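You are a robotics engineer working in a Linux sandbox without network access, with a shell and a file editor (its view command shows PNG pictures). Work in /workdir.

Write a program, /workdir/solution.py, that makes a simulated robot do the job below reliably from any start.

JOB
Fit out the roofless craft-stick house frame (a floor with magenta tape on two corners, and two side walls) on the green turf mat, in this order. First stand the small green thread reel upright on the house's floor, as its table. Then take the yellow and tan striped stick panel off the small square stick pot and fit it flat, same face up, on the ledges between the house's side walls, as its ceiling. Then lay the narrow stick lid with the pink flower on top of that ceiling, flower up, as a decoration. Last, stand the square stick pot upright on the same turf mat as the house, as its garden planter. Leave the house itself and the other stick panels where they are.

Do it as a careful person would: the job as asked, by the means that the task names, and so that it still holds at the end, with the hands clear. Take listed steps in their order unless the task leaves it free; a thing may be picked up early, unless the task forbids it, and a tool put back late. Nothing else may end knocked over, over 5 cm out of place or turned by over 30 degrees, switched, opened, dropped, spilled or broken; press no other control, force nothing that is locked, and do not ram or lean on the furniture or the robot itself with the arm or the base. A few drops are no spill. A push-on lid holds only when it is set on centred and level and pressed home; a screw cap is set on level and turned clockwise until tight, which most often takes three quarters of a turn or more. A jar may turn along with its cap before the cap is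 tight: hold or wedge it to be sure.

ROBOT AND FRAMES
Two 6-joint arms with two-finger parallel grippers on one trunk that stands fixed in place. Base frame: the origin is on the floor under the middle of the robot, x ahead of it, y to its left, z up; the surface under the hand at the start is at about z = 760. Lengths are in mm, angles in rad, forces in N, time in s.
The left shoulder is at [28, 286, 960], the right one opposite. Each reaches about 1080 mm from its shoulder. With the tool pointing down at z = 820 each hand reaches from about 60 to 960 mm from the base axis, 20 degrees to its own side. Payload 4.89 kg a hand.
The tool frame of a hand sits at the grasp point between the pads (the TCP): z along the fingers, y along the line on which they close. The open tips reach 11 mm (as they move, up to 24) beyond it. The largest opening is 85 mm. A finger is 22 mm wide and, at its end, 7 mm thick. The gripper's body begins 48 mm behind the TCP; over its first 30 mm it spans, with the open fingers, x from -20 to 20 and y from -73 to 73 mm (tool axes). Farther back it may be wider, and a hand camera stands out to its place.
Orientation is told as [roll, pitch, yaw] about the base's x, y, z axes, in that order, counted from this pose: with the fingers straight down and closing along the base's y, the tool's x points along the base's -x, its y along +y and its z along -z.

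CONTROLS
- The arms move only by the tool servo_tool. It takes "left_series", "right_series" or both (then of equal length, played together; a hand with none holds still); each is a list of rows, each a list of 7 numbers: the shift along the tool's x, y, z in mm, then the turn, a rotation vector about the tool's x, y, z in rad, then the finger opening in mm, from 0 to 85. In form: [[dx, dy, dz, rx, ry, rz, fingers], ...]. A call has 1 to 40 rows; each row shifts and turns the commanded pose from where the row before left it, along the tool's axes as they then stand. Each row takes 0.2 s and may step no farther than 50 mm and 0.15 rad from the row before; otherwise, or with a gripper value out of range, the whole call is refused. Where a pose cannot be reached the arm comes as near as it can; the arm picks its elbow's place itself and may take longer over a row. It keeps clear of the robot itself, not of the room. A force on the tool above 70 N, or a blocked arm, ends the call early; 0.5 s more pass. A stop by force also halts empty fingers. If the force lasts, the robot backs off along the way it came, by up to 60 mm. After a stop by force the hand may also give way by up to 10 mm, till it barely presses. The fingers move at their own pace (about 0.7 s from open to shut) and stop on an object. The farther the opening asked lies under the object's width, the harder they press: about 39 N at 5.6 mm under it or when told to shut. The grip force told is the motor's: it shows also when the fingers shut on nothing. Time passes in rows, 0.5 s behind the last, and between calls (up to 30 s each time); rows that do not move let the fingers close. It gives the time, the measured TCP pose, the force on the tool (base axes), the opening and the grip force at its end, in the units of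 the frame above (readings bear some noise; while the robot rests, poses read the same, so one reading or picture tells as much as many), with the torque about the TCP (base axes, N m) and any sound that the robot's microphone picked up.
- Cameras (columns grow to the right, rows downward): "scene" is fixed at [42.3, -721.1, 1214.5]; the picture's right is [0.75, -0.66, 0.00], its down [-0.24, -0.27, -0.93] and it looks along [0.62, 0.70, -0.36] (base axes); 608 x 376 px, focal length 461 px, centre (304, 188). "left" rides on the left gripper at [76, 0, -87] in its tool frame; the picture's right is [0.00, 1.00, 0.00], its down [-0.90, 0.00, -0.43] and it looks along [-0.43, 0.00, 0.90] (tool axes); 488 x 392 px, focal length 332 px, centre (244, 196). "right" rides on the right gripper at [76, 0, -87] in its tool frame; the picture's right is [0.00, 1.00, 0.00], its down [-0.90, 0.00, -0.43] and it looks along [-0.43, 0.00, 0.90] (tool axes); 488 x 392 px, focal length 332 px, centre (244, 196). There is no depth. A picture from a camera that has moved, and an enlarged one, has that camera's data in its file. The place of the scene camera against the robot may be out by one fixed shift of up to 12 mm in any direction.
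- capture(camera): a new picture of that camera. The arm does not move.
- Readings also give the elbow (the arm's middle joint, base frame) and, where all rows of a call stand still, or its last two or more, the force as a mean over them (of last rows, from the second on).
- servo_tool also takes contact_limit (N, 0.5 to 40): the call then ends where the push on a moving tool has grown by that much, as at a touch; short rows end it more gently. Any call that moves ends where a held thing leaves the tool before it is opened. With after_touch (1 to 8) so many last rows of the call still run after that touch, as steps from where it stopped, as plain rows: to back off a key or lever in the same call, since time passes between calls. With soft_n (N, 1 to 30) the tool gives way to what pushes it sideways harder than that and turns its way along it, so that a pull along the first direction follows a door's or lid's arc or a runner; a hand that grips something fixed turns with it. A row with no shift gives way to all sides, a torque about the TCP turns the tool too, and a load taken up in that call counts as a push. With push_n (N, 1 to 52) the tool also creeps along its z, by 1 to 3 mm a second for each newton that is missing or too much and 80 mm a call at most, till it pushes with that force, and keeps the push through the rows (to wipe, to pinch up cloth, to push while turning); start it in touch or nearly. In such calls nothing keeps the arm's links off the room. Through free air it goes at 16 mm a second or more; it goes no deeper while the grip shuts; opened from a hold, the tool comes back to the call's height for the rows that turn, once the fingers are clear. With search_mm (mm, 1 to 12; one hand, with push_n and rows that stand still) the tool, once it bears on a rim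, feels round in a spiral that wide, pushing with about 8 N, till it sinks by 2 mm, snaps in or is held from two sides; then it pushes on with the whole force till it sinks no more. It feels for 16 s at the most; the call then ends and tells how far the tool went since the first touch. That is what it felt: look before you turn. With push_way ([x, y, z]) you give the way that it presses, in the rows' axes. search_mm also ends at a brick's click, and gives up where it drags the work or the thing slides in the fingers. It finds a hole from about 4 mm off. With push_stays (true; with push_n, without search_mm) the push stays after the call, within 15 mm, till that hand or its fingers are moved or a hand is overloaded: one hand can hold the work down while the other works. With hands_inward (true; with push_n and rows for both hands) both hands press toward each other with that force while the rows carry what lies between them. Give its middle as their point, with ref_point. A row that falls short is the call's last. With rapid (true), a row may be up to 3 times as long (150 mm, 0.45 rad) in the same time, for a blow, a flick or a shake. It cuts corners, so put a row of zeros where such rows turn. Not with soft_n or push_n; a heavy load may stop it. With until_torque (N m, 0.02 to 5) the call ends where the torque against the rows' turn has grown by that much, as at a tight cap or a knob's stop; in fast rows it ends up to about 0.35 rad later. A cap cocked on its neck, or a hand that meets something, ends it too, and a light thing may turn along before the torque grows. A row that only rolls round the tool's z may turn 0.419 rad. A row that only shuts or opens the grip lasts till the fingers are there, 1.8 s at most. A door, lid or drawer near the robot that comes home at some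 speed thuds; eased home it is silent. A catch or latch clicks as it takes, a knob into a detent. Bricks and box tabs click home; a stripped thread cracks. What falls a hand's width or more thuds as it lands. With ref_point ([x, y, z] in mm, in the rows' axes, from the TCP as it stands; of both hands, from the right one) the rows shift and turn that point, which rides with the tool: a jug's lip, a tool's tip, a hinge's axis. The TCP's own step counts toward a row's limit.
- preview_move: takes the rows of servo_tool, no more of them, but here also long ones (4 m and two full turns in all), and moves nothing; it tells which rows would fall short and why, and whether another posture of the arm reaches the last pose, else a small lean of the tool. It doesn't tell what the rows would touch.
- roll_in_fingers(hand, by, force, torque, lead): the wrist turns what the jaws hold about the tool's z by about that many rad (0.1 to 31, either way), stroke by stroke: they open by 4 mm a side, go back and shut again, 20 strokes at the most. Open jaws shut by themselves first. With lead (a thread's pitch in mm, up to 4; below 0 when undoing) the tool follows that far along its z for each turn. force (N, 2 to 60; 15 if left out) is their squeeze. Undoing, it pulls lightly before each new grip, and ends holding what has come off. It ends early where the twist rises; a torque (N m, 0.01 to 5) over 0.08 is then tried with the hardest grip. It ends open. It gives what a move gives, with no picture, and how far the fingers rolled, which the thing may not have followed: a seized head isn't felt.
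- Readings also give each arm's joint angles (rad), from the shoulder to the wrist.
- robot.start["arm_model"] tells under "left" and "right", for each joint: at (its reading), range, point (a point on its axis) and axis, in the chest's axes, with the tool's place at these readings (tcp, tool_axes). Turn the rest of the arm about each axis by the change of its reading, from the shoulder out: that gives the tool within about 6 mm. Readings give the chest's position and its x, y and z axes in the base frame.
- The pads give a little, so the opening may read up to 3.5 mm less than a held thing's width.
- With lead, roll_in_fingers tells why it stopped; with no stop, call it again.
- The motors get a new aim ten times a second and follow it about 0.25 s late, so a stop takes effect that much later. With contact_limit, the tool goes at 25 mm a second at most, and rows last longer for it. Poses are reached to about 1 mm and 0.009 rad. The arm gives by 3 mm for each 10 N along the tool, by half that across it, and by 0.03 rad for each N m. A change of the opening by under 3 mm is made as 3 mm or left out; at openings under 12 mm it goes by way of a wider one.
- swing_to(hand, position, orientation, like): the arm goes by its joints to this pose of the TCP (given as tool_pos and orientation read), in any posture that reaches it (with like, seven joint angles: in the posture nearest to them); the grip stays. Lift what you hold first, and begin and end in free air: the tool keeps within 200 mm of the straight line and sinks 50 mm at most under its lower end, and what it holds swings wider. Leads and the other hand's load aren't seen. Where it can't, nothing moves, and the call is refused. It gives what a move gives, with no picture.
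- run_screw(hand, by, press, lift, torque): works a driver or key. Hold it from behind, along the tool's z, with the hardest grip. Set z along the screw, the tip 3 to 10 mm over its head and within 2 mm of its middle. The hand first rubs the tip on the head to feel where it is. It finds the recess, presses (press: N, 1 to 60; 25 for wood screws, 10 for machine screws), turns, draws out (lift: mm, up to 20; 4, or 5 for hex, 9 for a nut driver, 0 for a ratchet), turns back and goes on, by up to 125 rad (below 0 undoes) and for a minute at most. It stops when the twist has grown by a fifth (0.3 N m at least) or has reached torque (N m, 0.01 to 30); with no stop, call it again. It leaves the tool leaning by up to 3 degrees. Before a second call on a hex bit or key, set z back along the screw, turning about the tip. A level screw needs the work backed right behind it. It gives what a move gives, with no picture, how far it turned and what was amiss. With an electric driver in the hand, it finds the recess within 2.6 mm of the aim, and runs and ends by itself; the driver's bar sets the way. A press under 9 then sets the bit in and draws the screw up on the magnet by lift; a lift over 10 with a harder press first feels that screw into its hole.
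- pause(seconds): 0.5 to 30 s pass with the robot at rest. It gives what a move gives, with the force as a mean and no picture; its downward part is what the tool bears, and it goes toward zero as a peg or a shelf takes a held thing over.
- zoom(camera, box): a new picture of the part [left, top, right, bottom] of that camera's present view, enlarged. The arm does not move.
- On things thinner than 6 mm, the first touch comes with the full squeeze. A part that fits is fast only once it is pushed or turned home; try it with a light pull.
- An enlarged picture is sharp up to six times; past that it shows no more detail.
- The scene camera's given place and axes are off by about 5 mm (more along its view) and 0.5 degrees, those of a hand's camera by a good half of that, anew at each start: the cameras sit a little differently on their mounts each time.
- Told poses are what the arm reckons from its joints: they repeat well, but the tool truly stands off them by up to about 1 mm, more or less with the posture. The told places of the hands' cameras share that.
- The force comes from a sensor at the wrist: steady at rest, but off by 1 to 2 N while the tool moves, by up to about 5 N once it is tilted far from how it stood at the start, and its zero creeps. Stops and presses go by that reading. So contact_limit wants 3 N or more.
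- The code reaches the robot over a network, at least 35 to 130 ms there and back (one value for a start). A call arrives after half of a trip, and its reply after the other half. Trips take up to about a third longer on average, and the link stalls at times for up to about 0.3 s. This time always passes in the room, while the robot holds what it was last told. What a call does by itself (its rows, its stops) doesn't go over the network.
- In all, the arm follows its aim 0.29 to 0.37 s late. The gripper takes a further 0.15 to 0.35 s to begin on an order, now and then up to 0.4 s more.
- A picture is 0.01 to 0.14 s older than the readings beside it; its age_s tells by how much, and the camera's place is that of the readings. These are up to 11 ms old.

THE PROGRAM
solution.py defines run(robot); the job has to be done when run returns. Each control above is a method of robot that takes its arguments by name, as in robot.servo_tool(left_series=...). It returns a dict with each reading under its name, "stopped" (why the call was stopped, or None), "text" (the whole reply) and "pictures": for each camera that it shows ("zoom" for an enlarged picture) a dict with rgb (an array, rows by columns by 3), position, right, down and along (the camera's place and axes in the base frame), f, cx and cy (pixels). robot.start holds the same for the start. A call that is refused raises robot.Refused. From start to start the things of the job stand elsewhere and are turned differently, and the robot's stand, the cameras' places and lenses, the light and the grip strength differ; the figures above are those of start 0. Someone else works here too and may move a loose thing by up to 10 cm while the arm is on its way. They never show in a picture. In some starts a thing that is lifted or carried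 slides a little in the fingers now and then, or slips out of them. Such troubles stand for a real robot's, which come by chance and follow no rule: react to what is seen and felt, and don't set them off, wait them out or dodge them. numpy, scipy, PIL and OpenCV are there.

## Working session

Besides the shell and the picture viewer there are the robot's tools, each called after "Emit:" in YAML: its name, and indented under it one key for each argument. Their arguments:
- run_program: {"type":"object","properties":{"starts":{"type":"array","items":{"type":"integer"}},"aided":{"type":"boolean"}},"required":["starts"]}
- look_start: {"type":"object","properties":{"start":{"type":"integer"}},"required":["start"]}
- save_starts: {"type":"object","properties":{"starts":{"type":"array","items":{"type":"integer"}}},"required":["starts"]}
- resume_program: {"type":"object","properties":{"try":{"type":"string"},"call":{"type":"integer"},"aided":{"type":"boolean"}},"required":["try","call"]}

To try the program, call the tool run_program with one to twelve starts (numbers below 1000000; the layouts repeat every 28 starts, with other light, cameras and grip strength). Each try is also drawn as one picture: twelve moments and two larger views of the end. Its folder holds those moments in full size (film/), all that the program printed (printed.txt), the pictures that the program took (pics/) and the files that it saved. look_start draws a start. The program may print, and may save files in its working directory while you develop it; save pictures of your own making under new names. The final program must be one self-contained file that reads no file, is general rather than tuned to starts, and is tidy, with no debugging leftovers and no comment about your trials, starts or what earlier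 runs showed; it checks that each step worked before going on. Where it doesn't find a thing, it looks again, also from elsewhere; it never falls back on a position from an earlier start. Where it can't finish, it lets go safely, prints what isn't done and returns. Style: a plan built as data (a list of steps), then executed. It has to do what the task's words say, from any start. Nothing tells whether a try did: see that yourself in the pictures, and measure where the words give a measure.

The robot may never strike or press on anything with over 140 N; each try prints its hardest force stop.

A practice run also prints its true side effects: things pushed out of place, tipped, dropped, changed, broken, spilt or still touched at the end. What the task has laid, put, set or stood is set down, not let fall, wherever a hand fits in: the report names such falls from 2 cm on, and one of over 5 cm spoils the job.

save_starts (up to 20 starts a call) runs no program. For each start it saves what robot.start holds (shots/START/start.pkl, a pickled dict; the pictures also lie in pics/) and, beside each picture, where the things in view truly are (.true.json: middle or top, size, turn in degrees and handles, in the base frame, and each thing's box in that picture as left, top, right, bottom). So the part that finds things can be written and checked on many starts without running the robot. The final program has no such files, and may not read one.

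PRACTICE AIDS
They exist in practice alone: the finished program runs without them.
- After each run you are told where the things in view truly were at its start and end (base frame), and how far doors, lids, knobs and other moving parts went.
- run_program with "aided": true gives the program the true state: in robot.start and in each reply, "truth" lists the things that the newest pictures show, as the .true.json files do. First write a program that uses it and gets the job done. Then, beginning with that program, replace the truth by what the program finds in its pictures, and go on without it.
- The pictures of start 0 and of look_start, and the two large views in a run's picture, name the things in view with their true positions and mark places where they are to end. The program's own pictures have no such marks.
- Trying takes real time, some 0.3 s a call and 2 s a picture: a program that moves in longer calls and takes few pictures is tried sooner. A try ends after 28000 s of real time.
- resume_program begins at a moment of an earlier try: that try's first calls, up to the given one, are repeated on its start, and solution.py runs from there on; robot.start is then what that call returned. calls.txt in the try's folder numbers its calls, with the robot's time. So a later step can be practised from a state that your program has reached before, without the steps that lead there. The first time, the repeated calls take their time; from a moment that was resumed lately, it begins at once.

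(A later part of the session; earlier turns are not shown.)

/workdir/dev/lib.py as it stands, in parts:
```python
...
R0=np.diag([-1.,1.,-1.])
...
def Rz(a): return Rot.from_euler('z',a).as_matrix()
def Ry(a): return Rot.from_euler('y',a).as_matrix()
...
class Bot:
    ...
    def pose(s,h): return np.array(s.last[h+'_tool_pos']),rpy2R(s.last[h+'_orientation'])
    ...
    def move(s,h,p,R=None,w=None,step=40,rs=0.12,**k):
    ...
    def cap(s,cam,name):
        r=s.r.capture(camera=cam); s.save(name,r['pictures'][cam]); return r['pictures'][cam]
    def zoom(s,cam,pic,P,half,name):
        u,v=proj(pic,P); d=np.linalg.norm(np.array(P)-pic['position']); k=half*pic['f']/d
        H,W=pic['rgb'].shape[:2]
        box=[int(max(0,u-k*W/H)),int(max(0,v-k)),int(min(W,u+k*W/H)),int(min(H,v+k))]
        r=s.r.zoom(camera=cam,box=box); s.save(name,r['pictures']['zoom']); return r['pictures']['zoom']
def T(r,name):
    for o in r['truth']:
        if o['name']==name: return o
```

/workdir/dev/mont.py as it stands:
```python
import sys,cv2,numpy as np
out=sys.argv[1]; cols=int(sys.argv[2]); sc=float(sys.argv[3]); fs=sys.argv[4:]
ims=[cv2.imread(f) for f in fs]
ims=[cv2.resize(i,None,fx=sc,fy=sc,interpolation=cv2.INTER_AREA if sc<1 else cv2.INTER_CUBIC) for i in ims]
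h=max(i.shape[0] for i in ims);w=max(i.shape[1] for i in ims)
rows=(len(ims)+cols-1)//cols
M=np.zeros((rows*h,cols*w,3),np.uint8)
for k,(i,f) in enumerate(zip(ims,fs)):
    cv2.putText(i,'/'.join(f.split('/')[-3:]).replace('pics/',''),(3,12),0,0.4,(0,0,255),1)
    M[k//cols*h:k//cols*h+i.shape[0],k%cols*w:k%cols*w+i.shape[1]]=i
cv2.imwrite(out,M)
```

View /workdir/view/a.png

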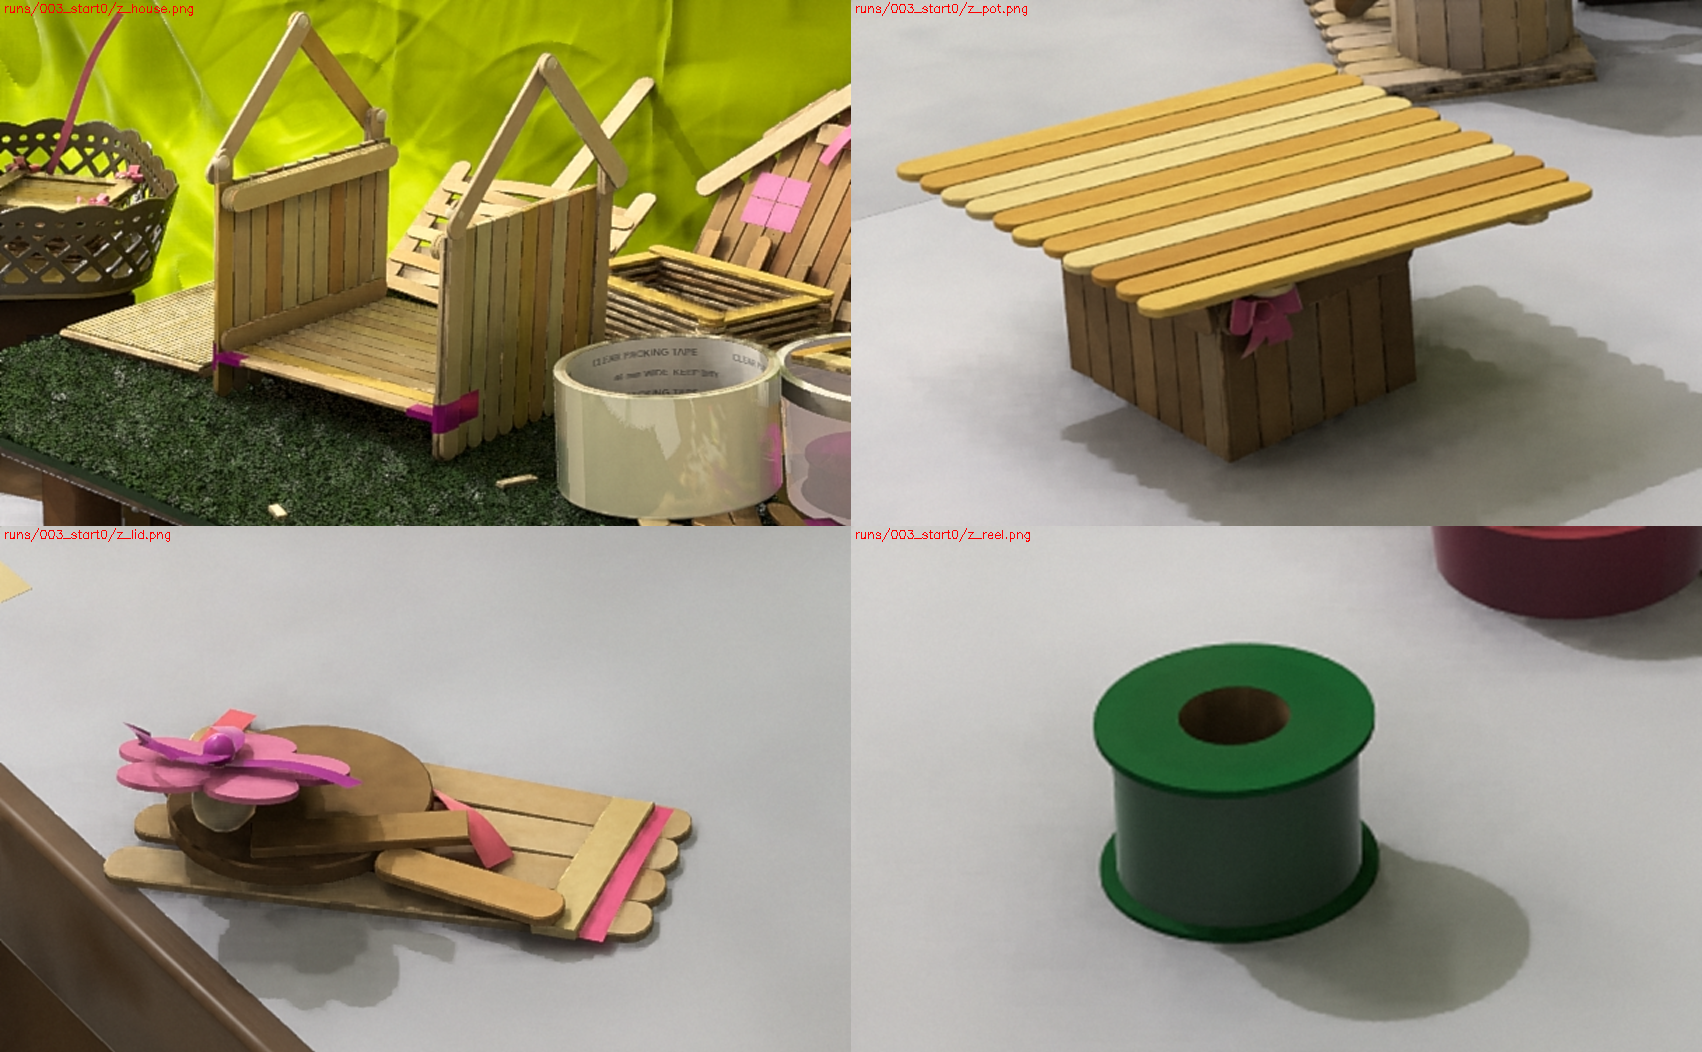

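View /workdir/view/b.png

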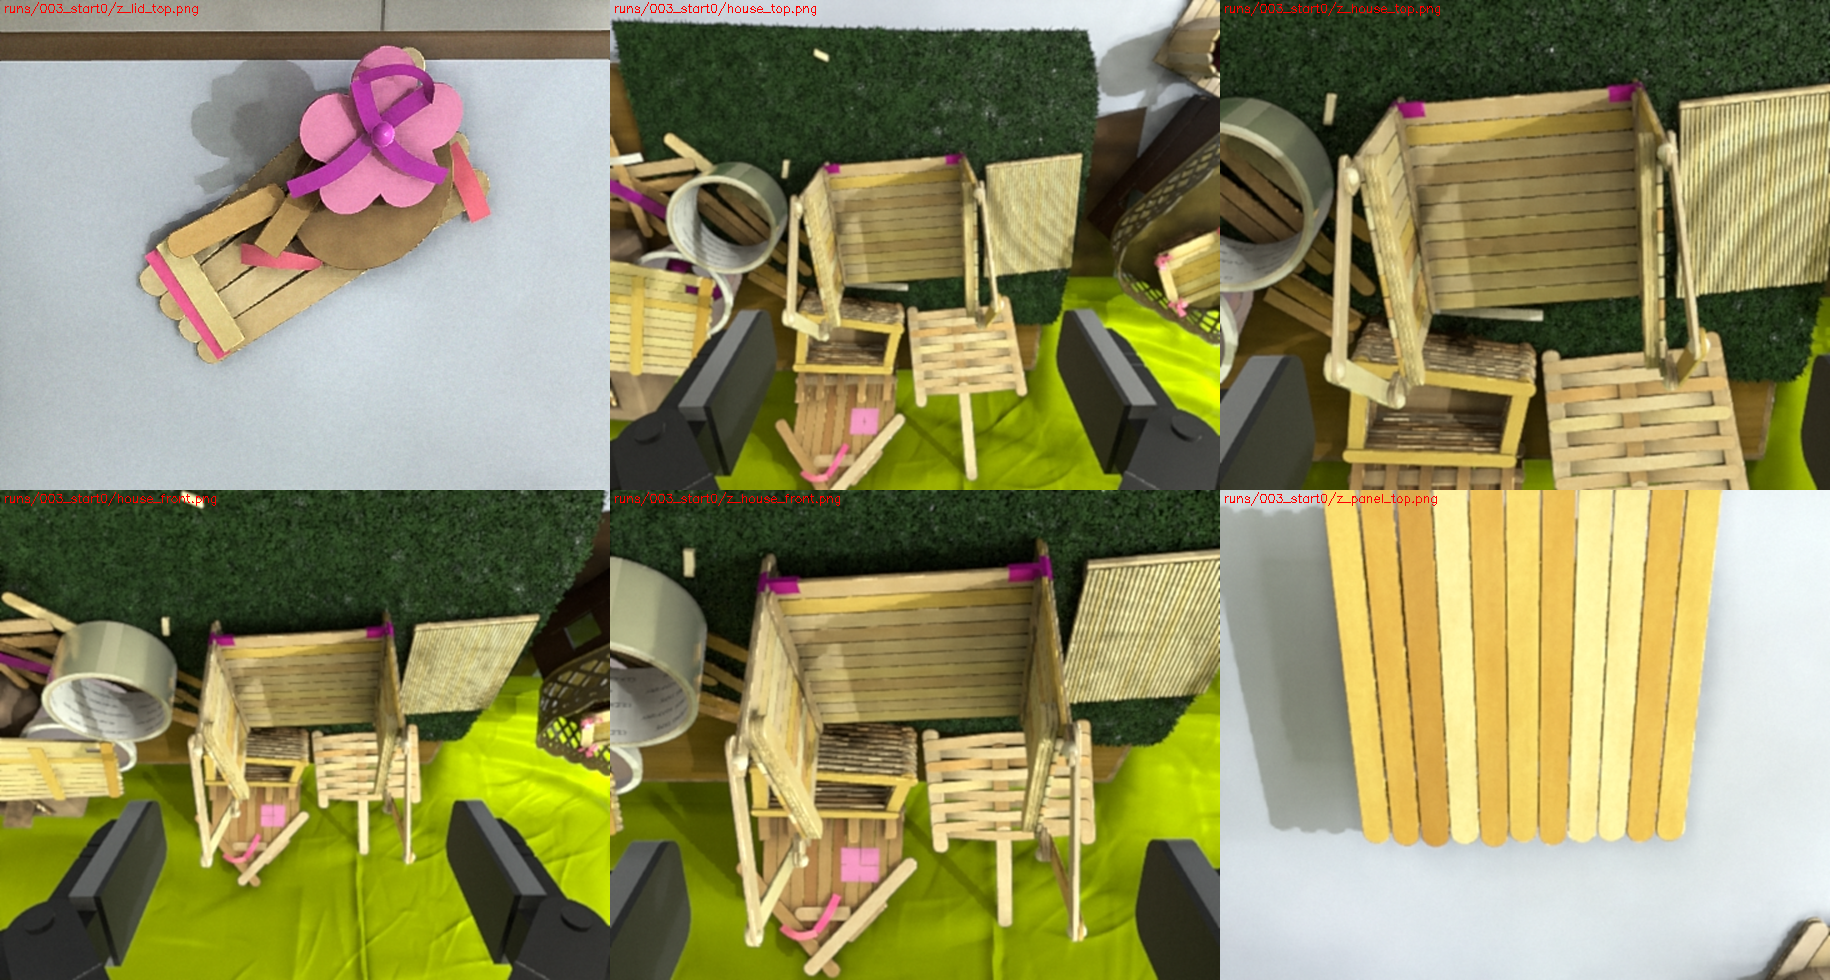

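```bash
cd /workdir; cat > dev/kin.py <<'E'
class Arm:
    def __init__(s,start,h):
        m=start['arm_model'][h]
        s.at=np.array(m['at']); s.rng=np.array(m['range']); s.pt=np.array(m['point'])+start['chest position']; s.ax=np.array(m['axis'])
        s.tcp=np.array(m['tcp'])+start['chest position']; s.Rt=np.array(m['tool_axes']).T
        u,_,v=np.linalg.svd(s.Rt); s.Rt=u@v
        s.J=[0,1,3,4,5,6]
    def fk(s,q):
        R=np.eye(3);t=np.zeros(3);P=[];A=[]
        for i in s.J:
            a=s.ax[i]/np.linalg.norm(s.ax[i])
            P.append(R@s.pt[i]+t);A.append(R@a)
            th=q[i]-s.at[i]
            K=np.array([[0,-a[2],a[1]],[a[2],0,-a[0]],[-a[1],a[0],0]])
            Q=np.eye(3)+math.sin(th)*K+(1-math.cos(th))*K@K
            t=t+R@(s.pt[i]-Q@s.pt[i]);R=R@Q
        return R@s.tcp+t,R@s.Rt,np.array(P),np.array(A)
    def ik(s,p,R,q0,it=60):
        q=np.array(q0,float)
        for _ in range(it):
            t,Q,P,A=s.fk(q)
            e=np.r_[(p-t)/300,Rot.from_matrix(R@Q.T).as_rotvec()]
            if np.abs(e).max()<3e-4: return q
            Jm=np.r_[np.cross(A,t-P).T/300,A.T]
            d=np.linalg.solve(Jm.T@Jm+1e-3*np.eye(6),Jm.T@e)
            d*=min(1,0.4/np.abs(d).max())
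            q[s.J]+=d
            q[:6]=np.clip(q[:6],s.rng[:6,0],s.rng[:6,1]); q[6]=(q[6]+math.pi)%(2*math.pi)-math.pi
        return None
def tool(az,down,roll):
    """z toward azimuth az, `down` below the horizon; roll 0: camera below; pi: camera on top"""
    return Rz(az)@Ry(down-math.pi/2)@R0@Rz(roll)
E
cat > dev/t1.py <<'E'
exec(open('dev/lib.py').read());exec(open('dev/kin.py').read())
np.set_printoptions(precision=2,suppress=True,linewidth=150)
st=pickle.load(open('shots/0/start.pkl','rb'))
arms={h:Arm(st,h) for h in('left','right')}
print(arms['left'].fk([0.504, 0.508, 0.0, 1.494, 2.545, 1.841, 0.428])[:2], Ry(-.6)@R0)
D=math.radians
def test(n,h,p,R):
    for nm,q0 in(('std',[.3,.4,0,1.5,2.5,1.57,0]),('flip',[.3,.4,0,1.5,-.2,-1.57,0])):
        q=arms[h].ik(np.array(p,float),R,q0)
        if q is None: print(n,h,nm,None)
        else:
            P=arms[h].fk(q)[2]; print(n,h,nm,q,'w1',P[3].round(),'w2',P[4].round(),'w3',P[5].round())
for H in([845,-12],[945,-12],[945,88]):
    print(H)
    for h in('left','right'):
        test('reel',h,[H[0]-32,H[1],876],tool(D(4),D(30),math.pi))
        test('panel place',h,[H[0]-62,H[1],930],tool(D(4),0,math.pi/2))
        test('lid',h,[H[0]-25,H[1],950],tool(D(4),D(60),0))
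    test('panel pick','left',[H[0]-293-62,H[1]+142,826],tool(0,D(12),math.pi/2))
E
python3 dev/t1.py
```

```text
(array([ 699.94,  -12.28, 1019.45]), array([[-0.83,  0.  ,  0.56],
       [-0.  ,  1.  , -0.01],
       [-0.56, -0.01, -0.83]])) [[-0.83  0.    0.56]
 [ 0.    1.    0.  ]
 [-0.56  0.   -0.83]]
[845, -12]
reel left std [ 0.5   1.    0.    1.36  3.33  2.05 -2.83] w1 [615. 112. 915.] w2 [554.   0. 915.] w3 [690. -21. 947.]
reel left flip [ 0.5   1.04  0.    0.77 -0.35 -2.05  0.31] w1 [ 714.   58. 1080.] w2 [ 654.  -53. 1080.] w3 [690. -21. 947.]
panel place left std [ 0.55  1.16  0.    1.27  4.01  2.19 -1.57] w1 [607.  80. 830.] w2 [541. -29. 830.] w3 [641. -22. 930.]
panel place left flip [ 0.54  0.84  0.    1.31  0.58 -2.19  1.57] w1 [ 607.   80. 1030.] w2 [ 542.  -29. 1030.] w3 [641. -22. 930.]
lid left std [0.43 0.81 0.   1.12 2.4  1.81 0.44] w1 [ 671.  132. 1114.] w2 [ 618.   17. 1114.] w3 [ 749.  -17. 1073.]
lid left flip None
reel right std [ 0.43  0.95  0.    1.47  3.44  1.88 -2.96] w1 [ 608. -164.  912.] w2 [556. -48. 912.] w3 [690. -21. 947.]
reel right flip [ 0.43  0.93  0.    0.98 -0.21 -1.88  0.18] w1 [ 704. -121. 1082.] w2 [ 651.   -5. 1082.] w3 [690. -21. 947.]
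panel place right std [0.46 1.11 0.   1.42 4.1  1.97 1.57] w1 [ 598. -142.  830.] w2 [541. -29. 830.] w3 [641. -22. 930.]
panel place right flip [ 0.46  0.76  0.    1.46  0.65 -1.97 -1.57] w1 [ 598. -142. 1030.] w2 [ 541.  -29. 1030.] w3 [641. -22. 930.]
lid right std [0.38 0.77 0.   1.21 2.48 1.72 0.27] w1 [ 665. -171. 1112.] w2 [ 618.  -53. 1112.] w3 [ 749.  -17. 1073.]
lid right flip None
panel pick left std [ 0.59  1.07  0.    2.27  4.66  2.14 -1.43] w1 [303. 250. 780.] w2 [233. 144. 780.] w3 [351. 130. 856.]
panel pick left flip [ 0.59  0.48  0.    2.27  0.93 -2.14  1.71] w1 [344. 222. 973.] w2 [274. 116. 973.] w3 [351. 130. 856.]
[945, -12]
reel left std [ 0.43  1.16  0.    0.99  3.14  2.   -2.87] w1 [707. 112. 914.] w2 [654.  -4. 914.] w3 [790. -21. 947.]
reel left flip None
panel place left std [ 0.47  1.31  0.    0.91  3.8   2.11 -1.57] w1 [699.  84. 830.] w2 [641. -29. 830.] w3 [741. -22. 930.]
panel place left flip [ 0.47  1.02  0.    0.96  0.4  -2.11  1.57] w1 [ 699.   84. 1030.] w2 [ 642.  -29. 1030.] w3 [741. -22. 930.]
lid left std [0.38 1.07 0.   0.63 2.18 1.79 0.4 ] w1 [ 764.  130. 1113.] w2 [ 717.   12. 1113.] w3 [ 849.  -17. 1073.]
lid left flip None
reel right std [ 0.37  1.11  0.    1.12  3.25  1.83 -2.99] w1 [ 702. -164.  912.] w2 [656. -45. 912.] w3 [790. -21. 947.]
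reel right flip [ 0.37  1.24  0.    0.36 -0.51 -1.83  0.15] w1 [ 798. -126. 1083.] w2 [ 752.   -8. 1083.] w3 [790. -21. 947.]
panel place right std [0.4  1.24 0.   1.08 3.89 1.9  1.57] w1 [ 691. -146.  830.] w2 [641. -29. 830.] w3 [741. -22. 930.]
panel place right flip [ 0.4   0.93  0.    1.12  0.49 -1.9  -1.57] w1 [ 691. -146. 1030.] w2 [ 641.  -29. 1030.] w3 [741. -22. 930.]
lid right std [0.34 1.   0.   0.77 2.28 1.7  0.23] w1 [ 759. -169. 1111.] w2 [ 717.  -49. 1111.] w3 [ 849.  -17. 1073.]
lid right flip None
panel pick left std [ 0.45  1.05  0.    2.1   4.49  2.01 -1.47] w1 [388. 254. 779.] w2 [333. 140. 779.] w3 [451. 130. 856.]
panel pick left flip [ 0.45  0.56  0.    2.08  0.85 -2.01  1.67] w1 [429. 235. 974.] w2 [374. 120. 974.] w3 [451. 130. 856.]
[945, 88]
reel left std [ 0.31  1.06  0.    1.23  3.3   1.9  -2.94] w1 [692. 210. 912.] w2 [654.  89. 912.] w3 [790.  79. 947.]
reel left flip [ 0.31  1.13  0.    0.6  -0.4  -1.9   0.2 ] w1 [ 793.  178. 1082.] w2 [ 754.   57. 1082.] w3 [790.  79. 947.]
panel place left std [ 0.34  1.2   0.    1.19  3.96  1.98 -1.57] w1 [684. 191. 830.] w2 [642.  71. 830.] w3 [741.  78. 930.]
panel place left flip [ 0.34  0.88  0.    1.23  0.54 -1.98  1.57] w1 [ 684.  191. 1030.] w2 [ 642.   71. 1030.] w3 [741.  78. 930.]
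lid left std [0.27 0.92 0.   0.93 2.35 1.74 0.29] w1 [ 748.  225. 1112.] w2 [ 714.  103. 1112.] w3 [ 849.   83. 1073.]
lid left flip None
reel right std [ 0.49  1.24  0.    0.83  3.07  1.93 -2.92] w1 [716. -64. 913.] w2 [657.  48. 913.] w3 [790.  79. 947.]
reel right flip None
panel place right std [0.52 1.38 0.   0.75 3.7  2.03 1.57] w1 [705. -39. 830.] w2 [641.  71. 830.] w3 [741.  78. 930.]
panel place right flip [ 0.52  1.1   0.    0.8   0.32 -2.03 -1.57] w1 [ 705.  -39. 1030.] w2 [ 641.   71. 1030.] w3 [741.  78. 930.]
lid right std [0.44 1.24 0.   0.29 2.02 1.75 0.33] w1 [ 774.  -73. 1112.] w2 [ 720.   42. 1112.] w3 [ 849.   83. 1073.]
lid right flip None
panel pick left std [ 0.18  1.07  0.    2.26  4.68  1.75 -1.53] w1 [355. 359. 779.] w2 [332. 234. 779.] w3 [451. 230. 856.]
panel pick left flip [ 0.18  0.48  0.    2.28  0.97 -1.75  1.61] w1 [397. 351. 974.] w2 [374. 226. 974.] w3 [451. 230. 856.]
```

```bash
cd /workdir; cat >> dev/lib.py <<'E'
D=math.radians
CAM=np.array([76.,0,-87]); CA=math.atan2(0.4316,0.9021)
def campose(target,dist,az,down,roll=0):
    """tool pose such that the camera looks at target; roll 0: picture upside down (camera below)"""
    look=np.array([math.cos(az)*math.cos(down),math.sin(az)*math.cos(down),-math.sin(down)])
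    Rc=Rz(az)@Ry(down-math.pi/2)@R0@Rz(roll)
    R=Rc@Ry(CA)
    c=np.array(target,float)-dist*look
    return c-R@CAM,R
E
cat > dev/p2.py <<'E'
def run(robot):
    b=Bot(robot)
    H=np.array([845,-12,915.])
    u=np.array([math.cos(D(4)),math.sin(D(4)),0]); v=np.array([-u[1],u[0],0])
    b.move('left',[450,350,1150],R0)
    def view(n,h,tg,dist,az,down,roll=0,zs=()):
        p,R=campose(tg,dist,D(az),D(down),D(roll))
        b.move(h,p,R); b.last=robot.pause(seconds=0.5)
        pic=b.cap(h,n); pickle.dump(b.pose(h),open(n+'.pose','wb'))
        for i,(P,half) in enumerate(zs): b.zoom(h,pic,P,half,f'{n}_z{i}')
    cs=[(H,85)]+[(H+a*55*u+c*56*v+[0,0,15],25) for a in(-1,1) for c in(-1,1)]
    view('h0','right',H,260,4,85,0,cs)
    view('h1','right',H,260,4,60,0,cs)
    view('h2','right',H,260,4,30,0,cs)
    view('h3','right',H+[0,0,15],260,4,0,0,cs)
    view('h4','right',H,280,35,25,0,cs)
    view('h5','right',H,280,-25,25,0,cs)
    b.move('right',[500,-100,1050],R0)
    print([o for o in b.last['truth'] if 'house' in o['name']])
    P=np.array([552,130,800.])
    view('p0','right',P,230,0,90,0,[(P,70)])
    view('p1','right',P,230,0,45,0,[(P,60)])
    view('p2','right',P,260,80,20,0,[(P,50)])
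    view('p3','right',P,260,60,3,0,[(P,50)])
    b.move('right',[450,-100,1000],R0)
    L=np.array([361,-237,768.])
    view('l0','right',L,200,0,90,0,[(L,60)])
    view('l1','right',L,200,41,50,0,[(L,50)])
    view('l2','right',L,200,-49,50,0,[(L,50)])
E
cat dev/lib.py dev/p2.py > solution.py
```

```text
(no output)
```

Emit:
run_program:
  starts: [0]
  aided: true

```text
start 0: the program ran to its end; ended at 52 s after 79 calls; force stops 0; side effects: none; picture: runs/004_start0/film.png
truly, at the start (base frame, mm): green thread reel middle [475.0, -159.0, 770.0], turned 108.0 degrees; house frame floor top [845.0, -12.0, 857.0], turned -86.0 degrees; striped stick panel middle [552.0, 130.0, 807.0], turned -90.0 degrees; house frame ledges top [845.0, -12.0, 928.0], turned -86.0 degrees; flower lid middle [361.0, -237.0, 773.0], turned 131.0 degrees; top of the striped panel top [552.0, 130.0, 809.0], turned -90.0 degrees; square stick pot middle [551.0, 130.0, 783.0], turned -90.0 degrees; green turf mat middle [828.0, -37.0, 833.0], turned -90.0 degrees; roof panel middle [922.0, -241.0, 895.0], turned -109.0 degrees; white tape liner middle [735.0, -343.0, 832.0], its own corners [[741.0, -319.0, 831.0], [699.0, -392.0, 829.0], [718.0, -377.0, 831.0], [777.0, -305.0, 837.0]], 100% lying open; white tape liner middle [787.0, -268.0, 838.0], its own corners [[787.0, -234.0, 837.0], [770.0, -296.0, 836.0], [792.0, -279.0, 838.0], [793.0, -232.0, 838.0]], 100% lying open; white tape liner middle [771.0, -309.0, 834.0], its own corners [[741.0, -272.0, 834.0], [791.0, -351.0, 830.0], [801.0, -346.0, 833.0], [764.0, -284.0, 839.0]], 100% lying open; craft stick middle [805.0, -252.0, 840.0], turned -168.0 degrees; craft stick middle [802.0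, -241.0, 838.0], turned -81.0 degrees; craft stick middle [795.0, -291.0, 831.0], turned -40.0 degrees; craft stick middle [818.0, -263.0, 838.0], turned -137.0 degrees
truly, at the end (base frame, mm): green thread reel middle [475.0, -159.0, 770.0], turned 108.0 degrees; house frame floor top [845.0, -12.0, 857.0], turned -86.0 degrees; striped stick panel middle [552.0, 130.0, 807.0], turned -90.0 degrees; house frame ledges top [845.0, -12.0, 928.0], turned -86.0 degrees; flower lid middle [361.0, -237.0, 773.0], turned 131.0 degrees; top of the striped panel top [552.0, 130.0, 809.0], turned -90.0 degrees; square stick pot middle [551.0, 130.0, 783.0], turned -90.0 degrees; green turf mat middle [828.0, -37.0, 833.0], turned -90.0 degrees; roof panel middle [922.0, -241.0, 895.0], turned -109.0 degrees; maroon bottle cap middle [550.0, -130.0, 766.0], turned -90.0 degrees; white tape liner middle [735.0, -343.0, 832.0], its own corners [[741.0, -319.0, 831.0], [699.0, -392.0, 829.0], [718.0, -377.0, 831.0], [777.0, -305.0, 837.0]], 100% lying open; white tape liner middle [771.0, -309.0, 834.0], its own corners [[741.0, -272.0, 834.0], [791.0, -351.0, 830.0], [801.0, -346.0, 833.0], [764.0, -284.0, 839.0]], 100% lying open; braided stick pot middle [804.0, 343.0, 887.0], turned -90.0 degrees
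0.1 -0.5] 0.004 q [-0.169, -0.284, 0.0, 1.796, 1.513, 1.567, -0.169] F [0.2, -0.2, 0.2] w 85.2 t 1.9
right -> [ 863.  -11. 1066.] err [-83.7 -90.4   6.9] 0.14 q [0.232, 1.075, 0.0, 0.051, 0.909, 1.529, 0.187] F [-0.3, 0.0, 1.0] w 85.2 t 3.9
right -> [ 798.  -15. 1059.] err [-0.3  0.  -0.4] 0.003 q [0.347, 0.873, 0.0, 0.546, 1.494, 1.592, 0.274] F [0.0, 0.2, -0.7] w 85.2 t 6.7
right -> [ 732.  -20. 1016.] err [-0.8 -0.5  0.4] 0.005 q [0.426, 0.515, 0.0, 1.494, 2.578, 1.768, 0.297] F [1.7, 1.8, -1.9] w 85.2 t 9.7
right -> [697. -22. 961.] err [ 0.8 -0.2 -0. ] 0.007 q [0.501, 0.688, 0.0, 1.81, 3.592, 1.957, 0.194] F [3.7, 1.3, -2.3] w 85.2 t 12.8
right -> [ 730.  -92. 1014.] err [-0.7  0.1 -0.1] 0.005 q [0.187, 0.405, 0.0, 1.726, 2.772, 1.304, -0.335] F [1.3, 1.5, -1.1] w 85.2 t 16.1
right -> [ 718.   47. 1014.] err [ 0.3 -0.2  0.1] 0.01 q [0.618, 0.684, 0.0, 1.215, 2.281, 2.166, 0.942] F [2.2, 0.7, -2.6] w 85.2 t 20.0
right -> [ 500 -100 1050] err [0.9 0.4 0.9] 0.004 q [0.379, 0.108, 0.0, 1.695, 1.806, 1.569, 0.379] F [0.4, 1.3, -0.8] w 85.2 t 23.4
[{'name': 'house frame floor', 'top': [845.0, -12.0, 857.0], 'size': [100.0, 104.0], 'yaw': -86.0}, {'name': 'house frame ledges', 'top': [845.0, -12.0, 928.0], 'size': [113.0, 120.0], 'yaw': -86.0}, {'name': 'stick house frame', 'centre': [845.0, -12.0, 915.0], 'size': [129.0, 120.0, 156.0], 'yaw': -86.0, 'tilt': 0, 'foot_top_z': [837.0, 993.0]}]
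right -> [583. 130. 919.] err [-1.1 -0.2 -2.1] 0.009 q [0.559, 0.935, 0.0, 0.737, 1.278, 1.34, 0.51] F [-0.8, 0.6, 0.7] w 85.2 t 25.7
right -> [490. 130. 906.] err [0.  0.  0.1] 0.005 q [0.798, 0.529, 0.0, 1.627, 2.393, 1.812, 0.771] F [1.6, 0.8, -1.4] w 85.2 t 28.9
right -> [530.   3. 880.] err [-0.2  0.5 -0. ] 0.009 q [0.26, 0.452, 0.0, 2.119, 2.972, 0.878, -0.991] F [0.3, 0.7, 1.0] w 85.2 t 33.4
right -> [479.   3. 839.] err [ 0.4 -0.8  0.3] 0.011 q [0.3, 0.759, 0.0, 2.337, 4.018, 0.927, -0.424] F [2.2, 1.1, 0.2] w 85.2 t 36.0
right -> [ 450 -100 1000] err [-1.5  0.9  0.4] 0.01 q [0.421, 0.047, 0.0, 1.895, 1.946, 1.571, 0.429] F [1.1, 1.6, -0.2] w 85.2 t 40.4
right -> [ 392. -237.  857.] err [ 0.2 -1.   0.5] 0.008 q [0.112, 0.171, 0.0, 2.126, 1.848, 1.529, 0.096] F [-0.4, 1.1, 0.9] w 85.2 t 42.3
right -> [ 336. -259.  856.] err [ 0.5 -0.1 -0.2] 0.004 q [-0.051, -0.33, 0.0, 2.733, 2.588, 1.4, -0.749] F [0.8, 0.5, -0.6] w 85.2 t 45.9
right -> [ 339. -212.  856.] err [-0.3 -0.5  0.3] 0.006 q [0.419, -0.07, 0.0, 2.519, 2.527, 1.812, 1.26] F [1.1, 0.7, -1.6] w 85.2 t 50.6
```

```bash
cd /workdir; R=runs/004_start0; python3 dev/mont.py view/a.png 3 1.25 $R/h{0,1,2,3,4,5}_z0.png;  python3 dev/mont.py view/b.png 4 0.95 $R/h{1,2,3}_z{1,2,3,4}.png; python3 dev/mont.py view/c.png 4 0.95 $R/p{0,1,2,3}_z0.png $R/l{0,1,2}_z0.png $R/p3.png
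```

```text
(no output)
```

View /workdir/view/a.png

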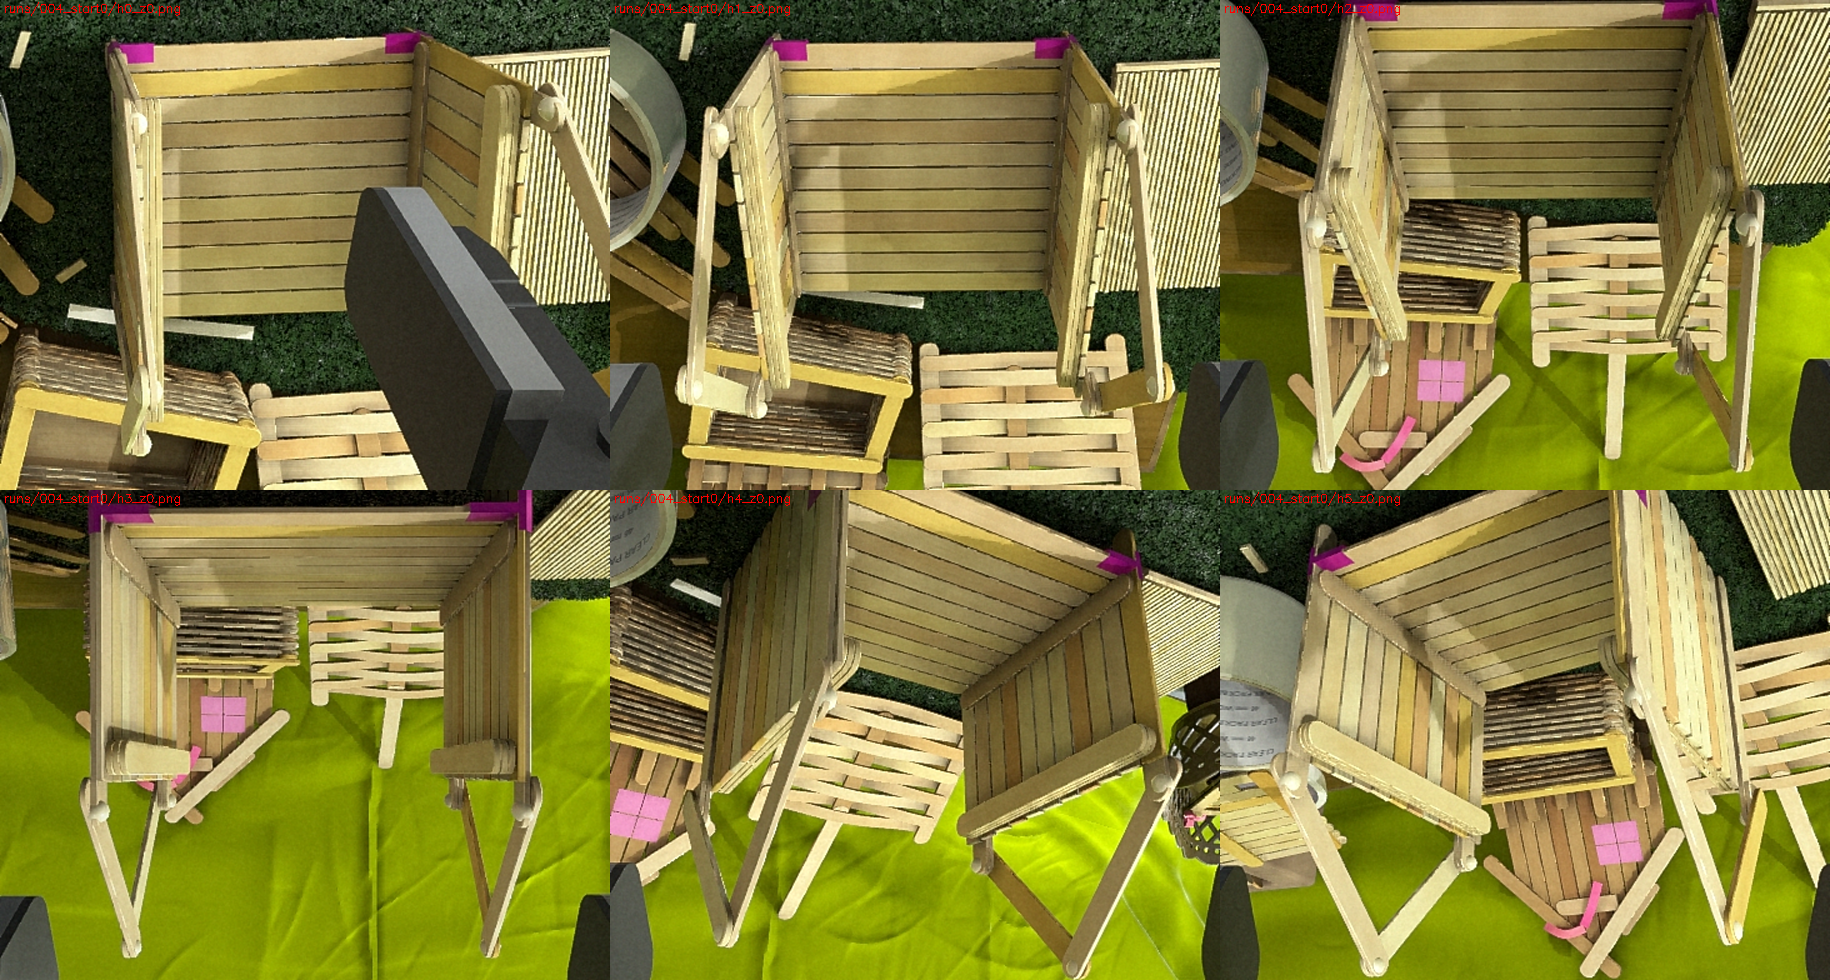

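View /workdir/view/b.png

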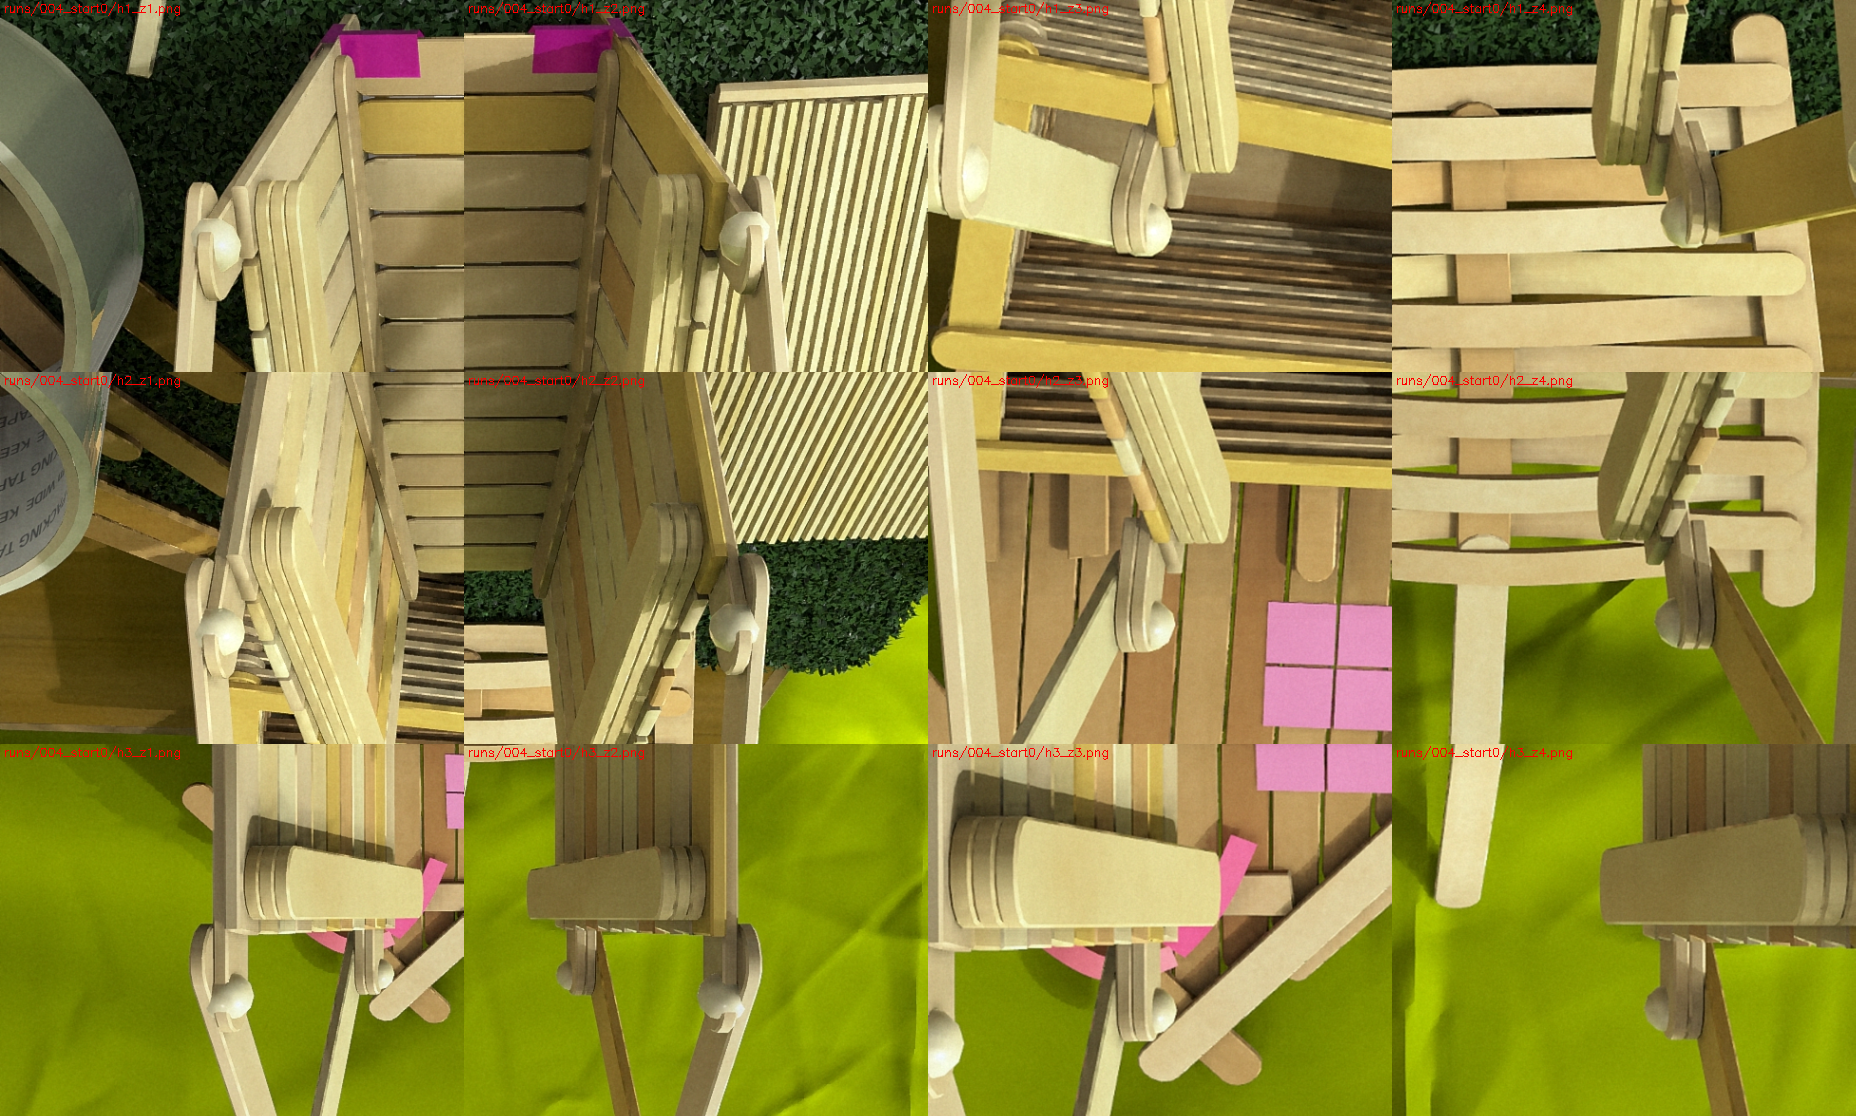

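View /workdir/view/c.png

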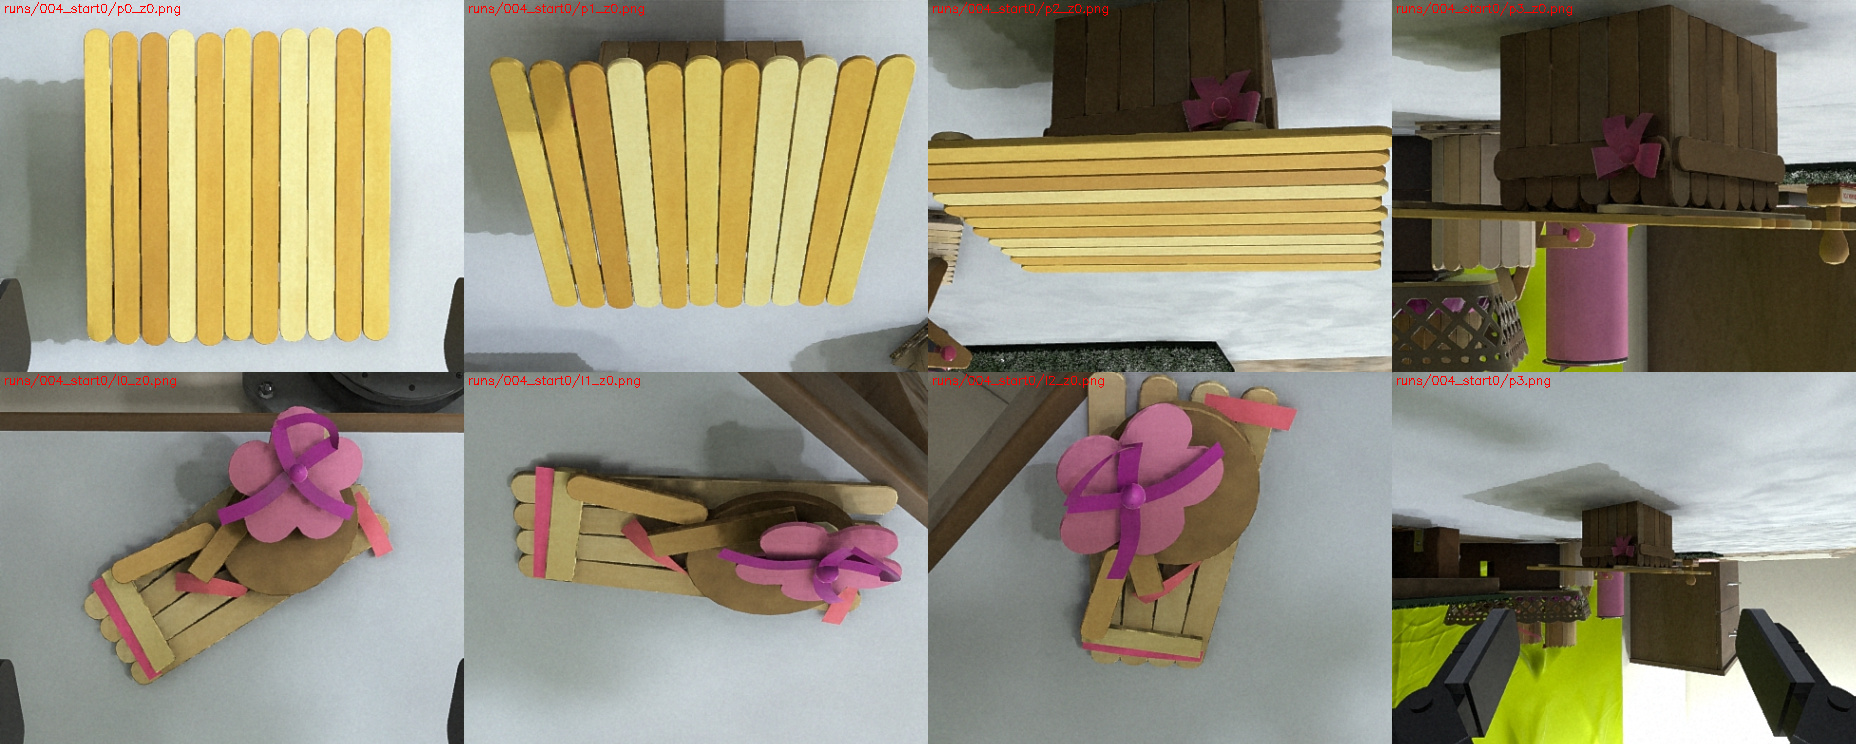

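```bash
cd /workdir; cat > dev/ba.py <<'E'
exec(open('dev/lib.py').read())
import glob,itertools,sys
from scipy.optimize import least_squares
np.set_printoptions(precision=3,suppress=True,linewidth=150)
def axes(p): return np.array([p['right'],p['down'],p['along']]).T
def ortho(A):
    u,_,v=np.linalg.svd(A); return u@v
def fix(p,x):
    A=ortho(axes(p)); q=dict(p); B=A@Rot.from_rotvec(x[3:6]).as_matrix()
    q['position']=p['position']+A@x[:3]; q['right'],q['down'],q['along']=B.T; 
    if len(x)>6: q['f']=p['f']*(1+x[6])
    return q
def ray(p,uv,k=0):
    uv=np.atleast_2d(uv); a=np.c_[(uv[:,0]-p['cx'])/p['f'],(uv[:,1]-p['cy'])/p['f']]
    a=a*(1+k*(a**2).sum(1,keepdims=True))
    d=np.c_[a,np.ones(len(a))]@axes(p).T
    return d/np.linalg.norm(d,axis=1,keepdims=True)
def epi(pa,pb,ua,ub,k=0):
    da,db=ray(pa,ua,k),ray(pb,ub,k); t=pb['position']-pa['position']; t=t/np.linalg.norm(t)
    n=np.cross(t,da); n/=np.linalg.norm(n,axis=1,keepdims=True)
    return (n*db).sum(1)
def tri(obs):
    A=np.zeros((3,3));b=np.zeros(3)
    for p,uv in obs:
        d=ray(p,uv)[0];M=np.eye(3)-np.outer(d,d);A+=M;b+=M@p['position']
    X=np.linalg.solve(A,b)
    return X,[round(float(np.linalg.norm(np.cross(X-p['position'],ray(p,uv)[0]))),2) for p,uv in obs]
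def load(f): return pickle.load(open(f,'rb'))
if __name__=='__main__':
    R=sys.argv[1]
    pics={f.split('/')[-1][:-4]:load(f) for f in sorted(glob.glob(R+'/*.pkl'))}
    print({k:v for k,v in pics['h1'].items() if k!='rgb'});print({k:v for k,v in pics['h1_z1'].items() if k!='rgb'})
    sift=cv2.SIFT_create(contrastThreshold=0.02,enable_precise_upscale=True)
    F={k:sift.detectAndCompute(cv2.cvtColor(p['rgb'],cv2.COLOR_RGB2GRAY),None) for k,p in pics.items()}
    M=[]
    for a,b in itertools.combinations(pics,2):
        if a[:2]==b[:2] or F[a][1] is None or F[b][1] is None: continue
        m=[x for x,y in cv2.BFMatcher().knnMatch(F[a][1],F[b][1],k=2) if x.distance<.7*y.distance]
        if len(m)<8: continue
        ua=np.array([F[a][0][x.queryIdx].pt for x in m])+.5;ub=np.array([F[b][0][x.trainIdx].pt for x in m])+.5
        e=epi(pics[a],pics[b],ua,ub); g=np.abs(e)<.02
        if g.sum()>=8: M.append((a,b,ua[g],ub[g])); print(a,b,g.sum(),np.median(e[g]).round(4),end='; ')
    def res(x): return np.concatenate([epi(fix(pics[a],x[:7]),fix(pics[b],x[:7]),ua,ub,x[7]) for a,b,ua,ub in M])*332
    for free in(6,7,8):
        r=least_squares(lambda y:np.r_[res(np.r_[y,np.zeros(8-free)]),y[:3]/5],np.zeros(free),loss='cauchy',f_scale=.4,x_scale=[1,1,1,.003,.003,.003,.003,.01][:free])
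        print('\n',r.x[:3],r.x[3:]*1000,np.median(np.abs(r.fun)),np.median(np.abs(res(np.zeros(8)))))
E
python3 dev/ba.py runs/004_start0
```

```text
{'position': array([ 714.8,  -21.3, 1138.1]), 'right': array([-0.071,  0.998, -0.   ]), 'down': array([0.862, 0.061, 0.502]), 'along': array([ 0.501,  0.036, -0.865]), 'f': 331.9, 'cx': 244.0, 'cy': 196.0, 'age_s': 0.046}
{'position': array([ 714.8,  -21.3, 1138.1]), 'right': array([-0.071,  0.998, -0.   ]), 'down': array([0.862, 0.061, 0.502]), 'along': array([ 0.501,  0.035, -0.865]), 'f': 1780.0, 'cx': 702.5, 'cy': 520.4, 'age_s': 0.033}
h0 h1 15 0.0003; h0 h1_z0 10 -0.0009; h0_z0 h1 13 -0.0008; h0_z0 h1_z0 26 -0.0005; h0_z0 h1_z2 9 0.0006; h0_z0 h2_z0 10 0.0006; h0_z1 h1_z1 20 -0.0001; h0_z2 h1_z2 117 -0.0003; h0_z2 h2_z4 10 0.0004; h0_z2 l1_z0 13 0.0127; h0_z2 p0 10 0.0119; h0_z3 h1 38 -0.0117; h0_z3 h1_z3 18 -0.0035; h0_z3 h2_z1 10 -0.0026; h0_z3 h4_z3 10 -0.0023; h1 h2 21 0.0013; h1 h2_z0 17 0.0014; h1 h4 12 0.0026; h1 h5 13 0.0011; h1 h5_z0 15 0.0014; h1_z0 h2_z0 13 0.002; h1_z2 h2_z2 10 -0.0025; h1_z3 h2_z1 28 -0.0003; h1_z3 h2_z3 9 0.0048; h1_z3 h4_z3 14 -0.0068; h1_z3 h5_z3 9 0.0126; h1_z4 h2_z4 13 0.0009; h2 h3 25 0.0018; h2 h3_z0 21 0.0012; h2 h4 23 -0.0007; h2 h5 31 0.0008; h2 h5_z0 17 0.0007; h2_z0 h3 8 0.0037; h2_z0 h3_z0 23 0.0018; h2_z0 h4 8 0.0018; h2_z0 h4_z0 13 0.001; h2_z0 h5 32 -0.0028; h2_z0 h5_z0 21 0.0007; h2_z3 h3_z3 11 0.0014; h2_z3 h4_z3 31 0.0011; h2_z3 h4_z4 15 0.0137; h2_z3 h5_z3 27 0.0043; h2_z3 l2_z0 8 0.0008; h2_z4 h3_z2 15 -0.0004; h2_z4 h4_z3 10 0.0012; h2_z4 h4_z4 9 0.0009; h2_z4 h5_z4 12 0.0007; h3 h4 14 0.0003; h3 h5 10 0.0016; h3_z0 h4 12 0.0022; h3_z0 h4_z3 8 -0.0025; h3_z0 h5 17 0.0029; h3_z0 h5_z0 8 0.0018; h3_z3 h4_z3 8 -0.0001; h3_z4 h5_z2 11 0.013; h4 h5 13 0.0023; h4_z3 h5_z3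 8 0.0068; h5_z0 l2 11 -0.0073; h5_z3 p1 19 -0.0101; h5_z4 l2 8 -0.0107; l0 p0 11 0.0046; 
 [-0.324 -0.8    0.778] [-0.385  0.639  4.656] 0.7589530508332152 0.8742164307476339

 [ 0.007 -0.476  6.952] [ -0.561   0.267   4.434 -19.879] 0.7575430649797488 0.8742164307476339

 [-0.028 -0.964  7.799] [ -3.874  -0.826   5.619 -17.976  16.475] 0.7501259563996139 0.8742164307476339
```

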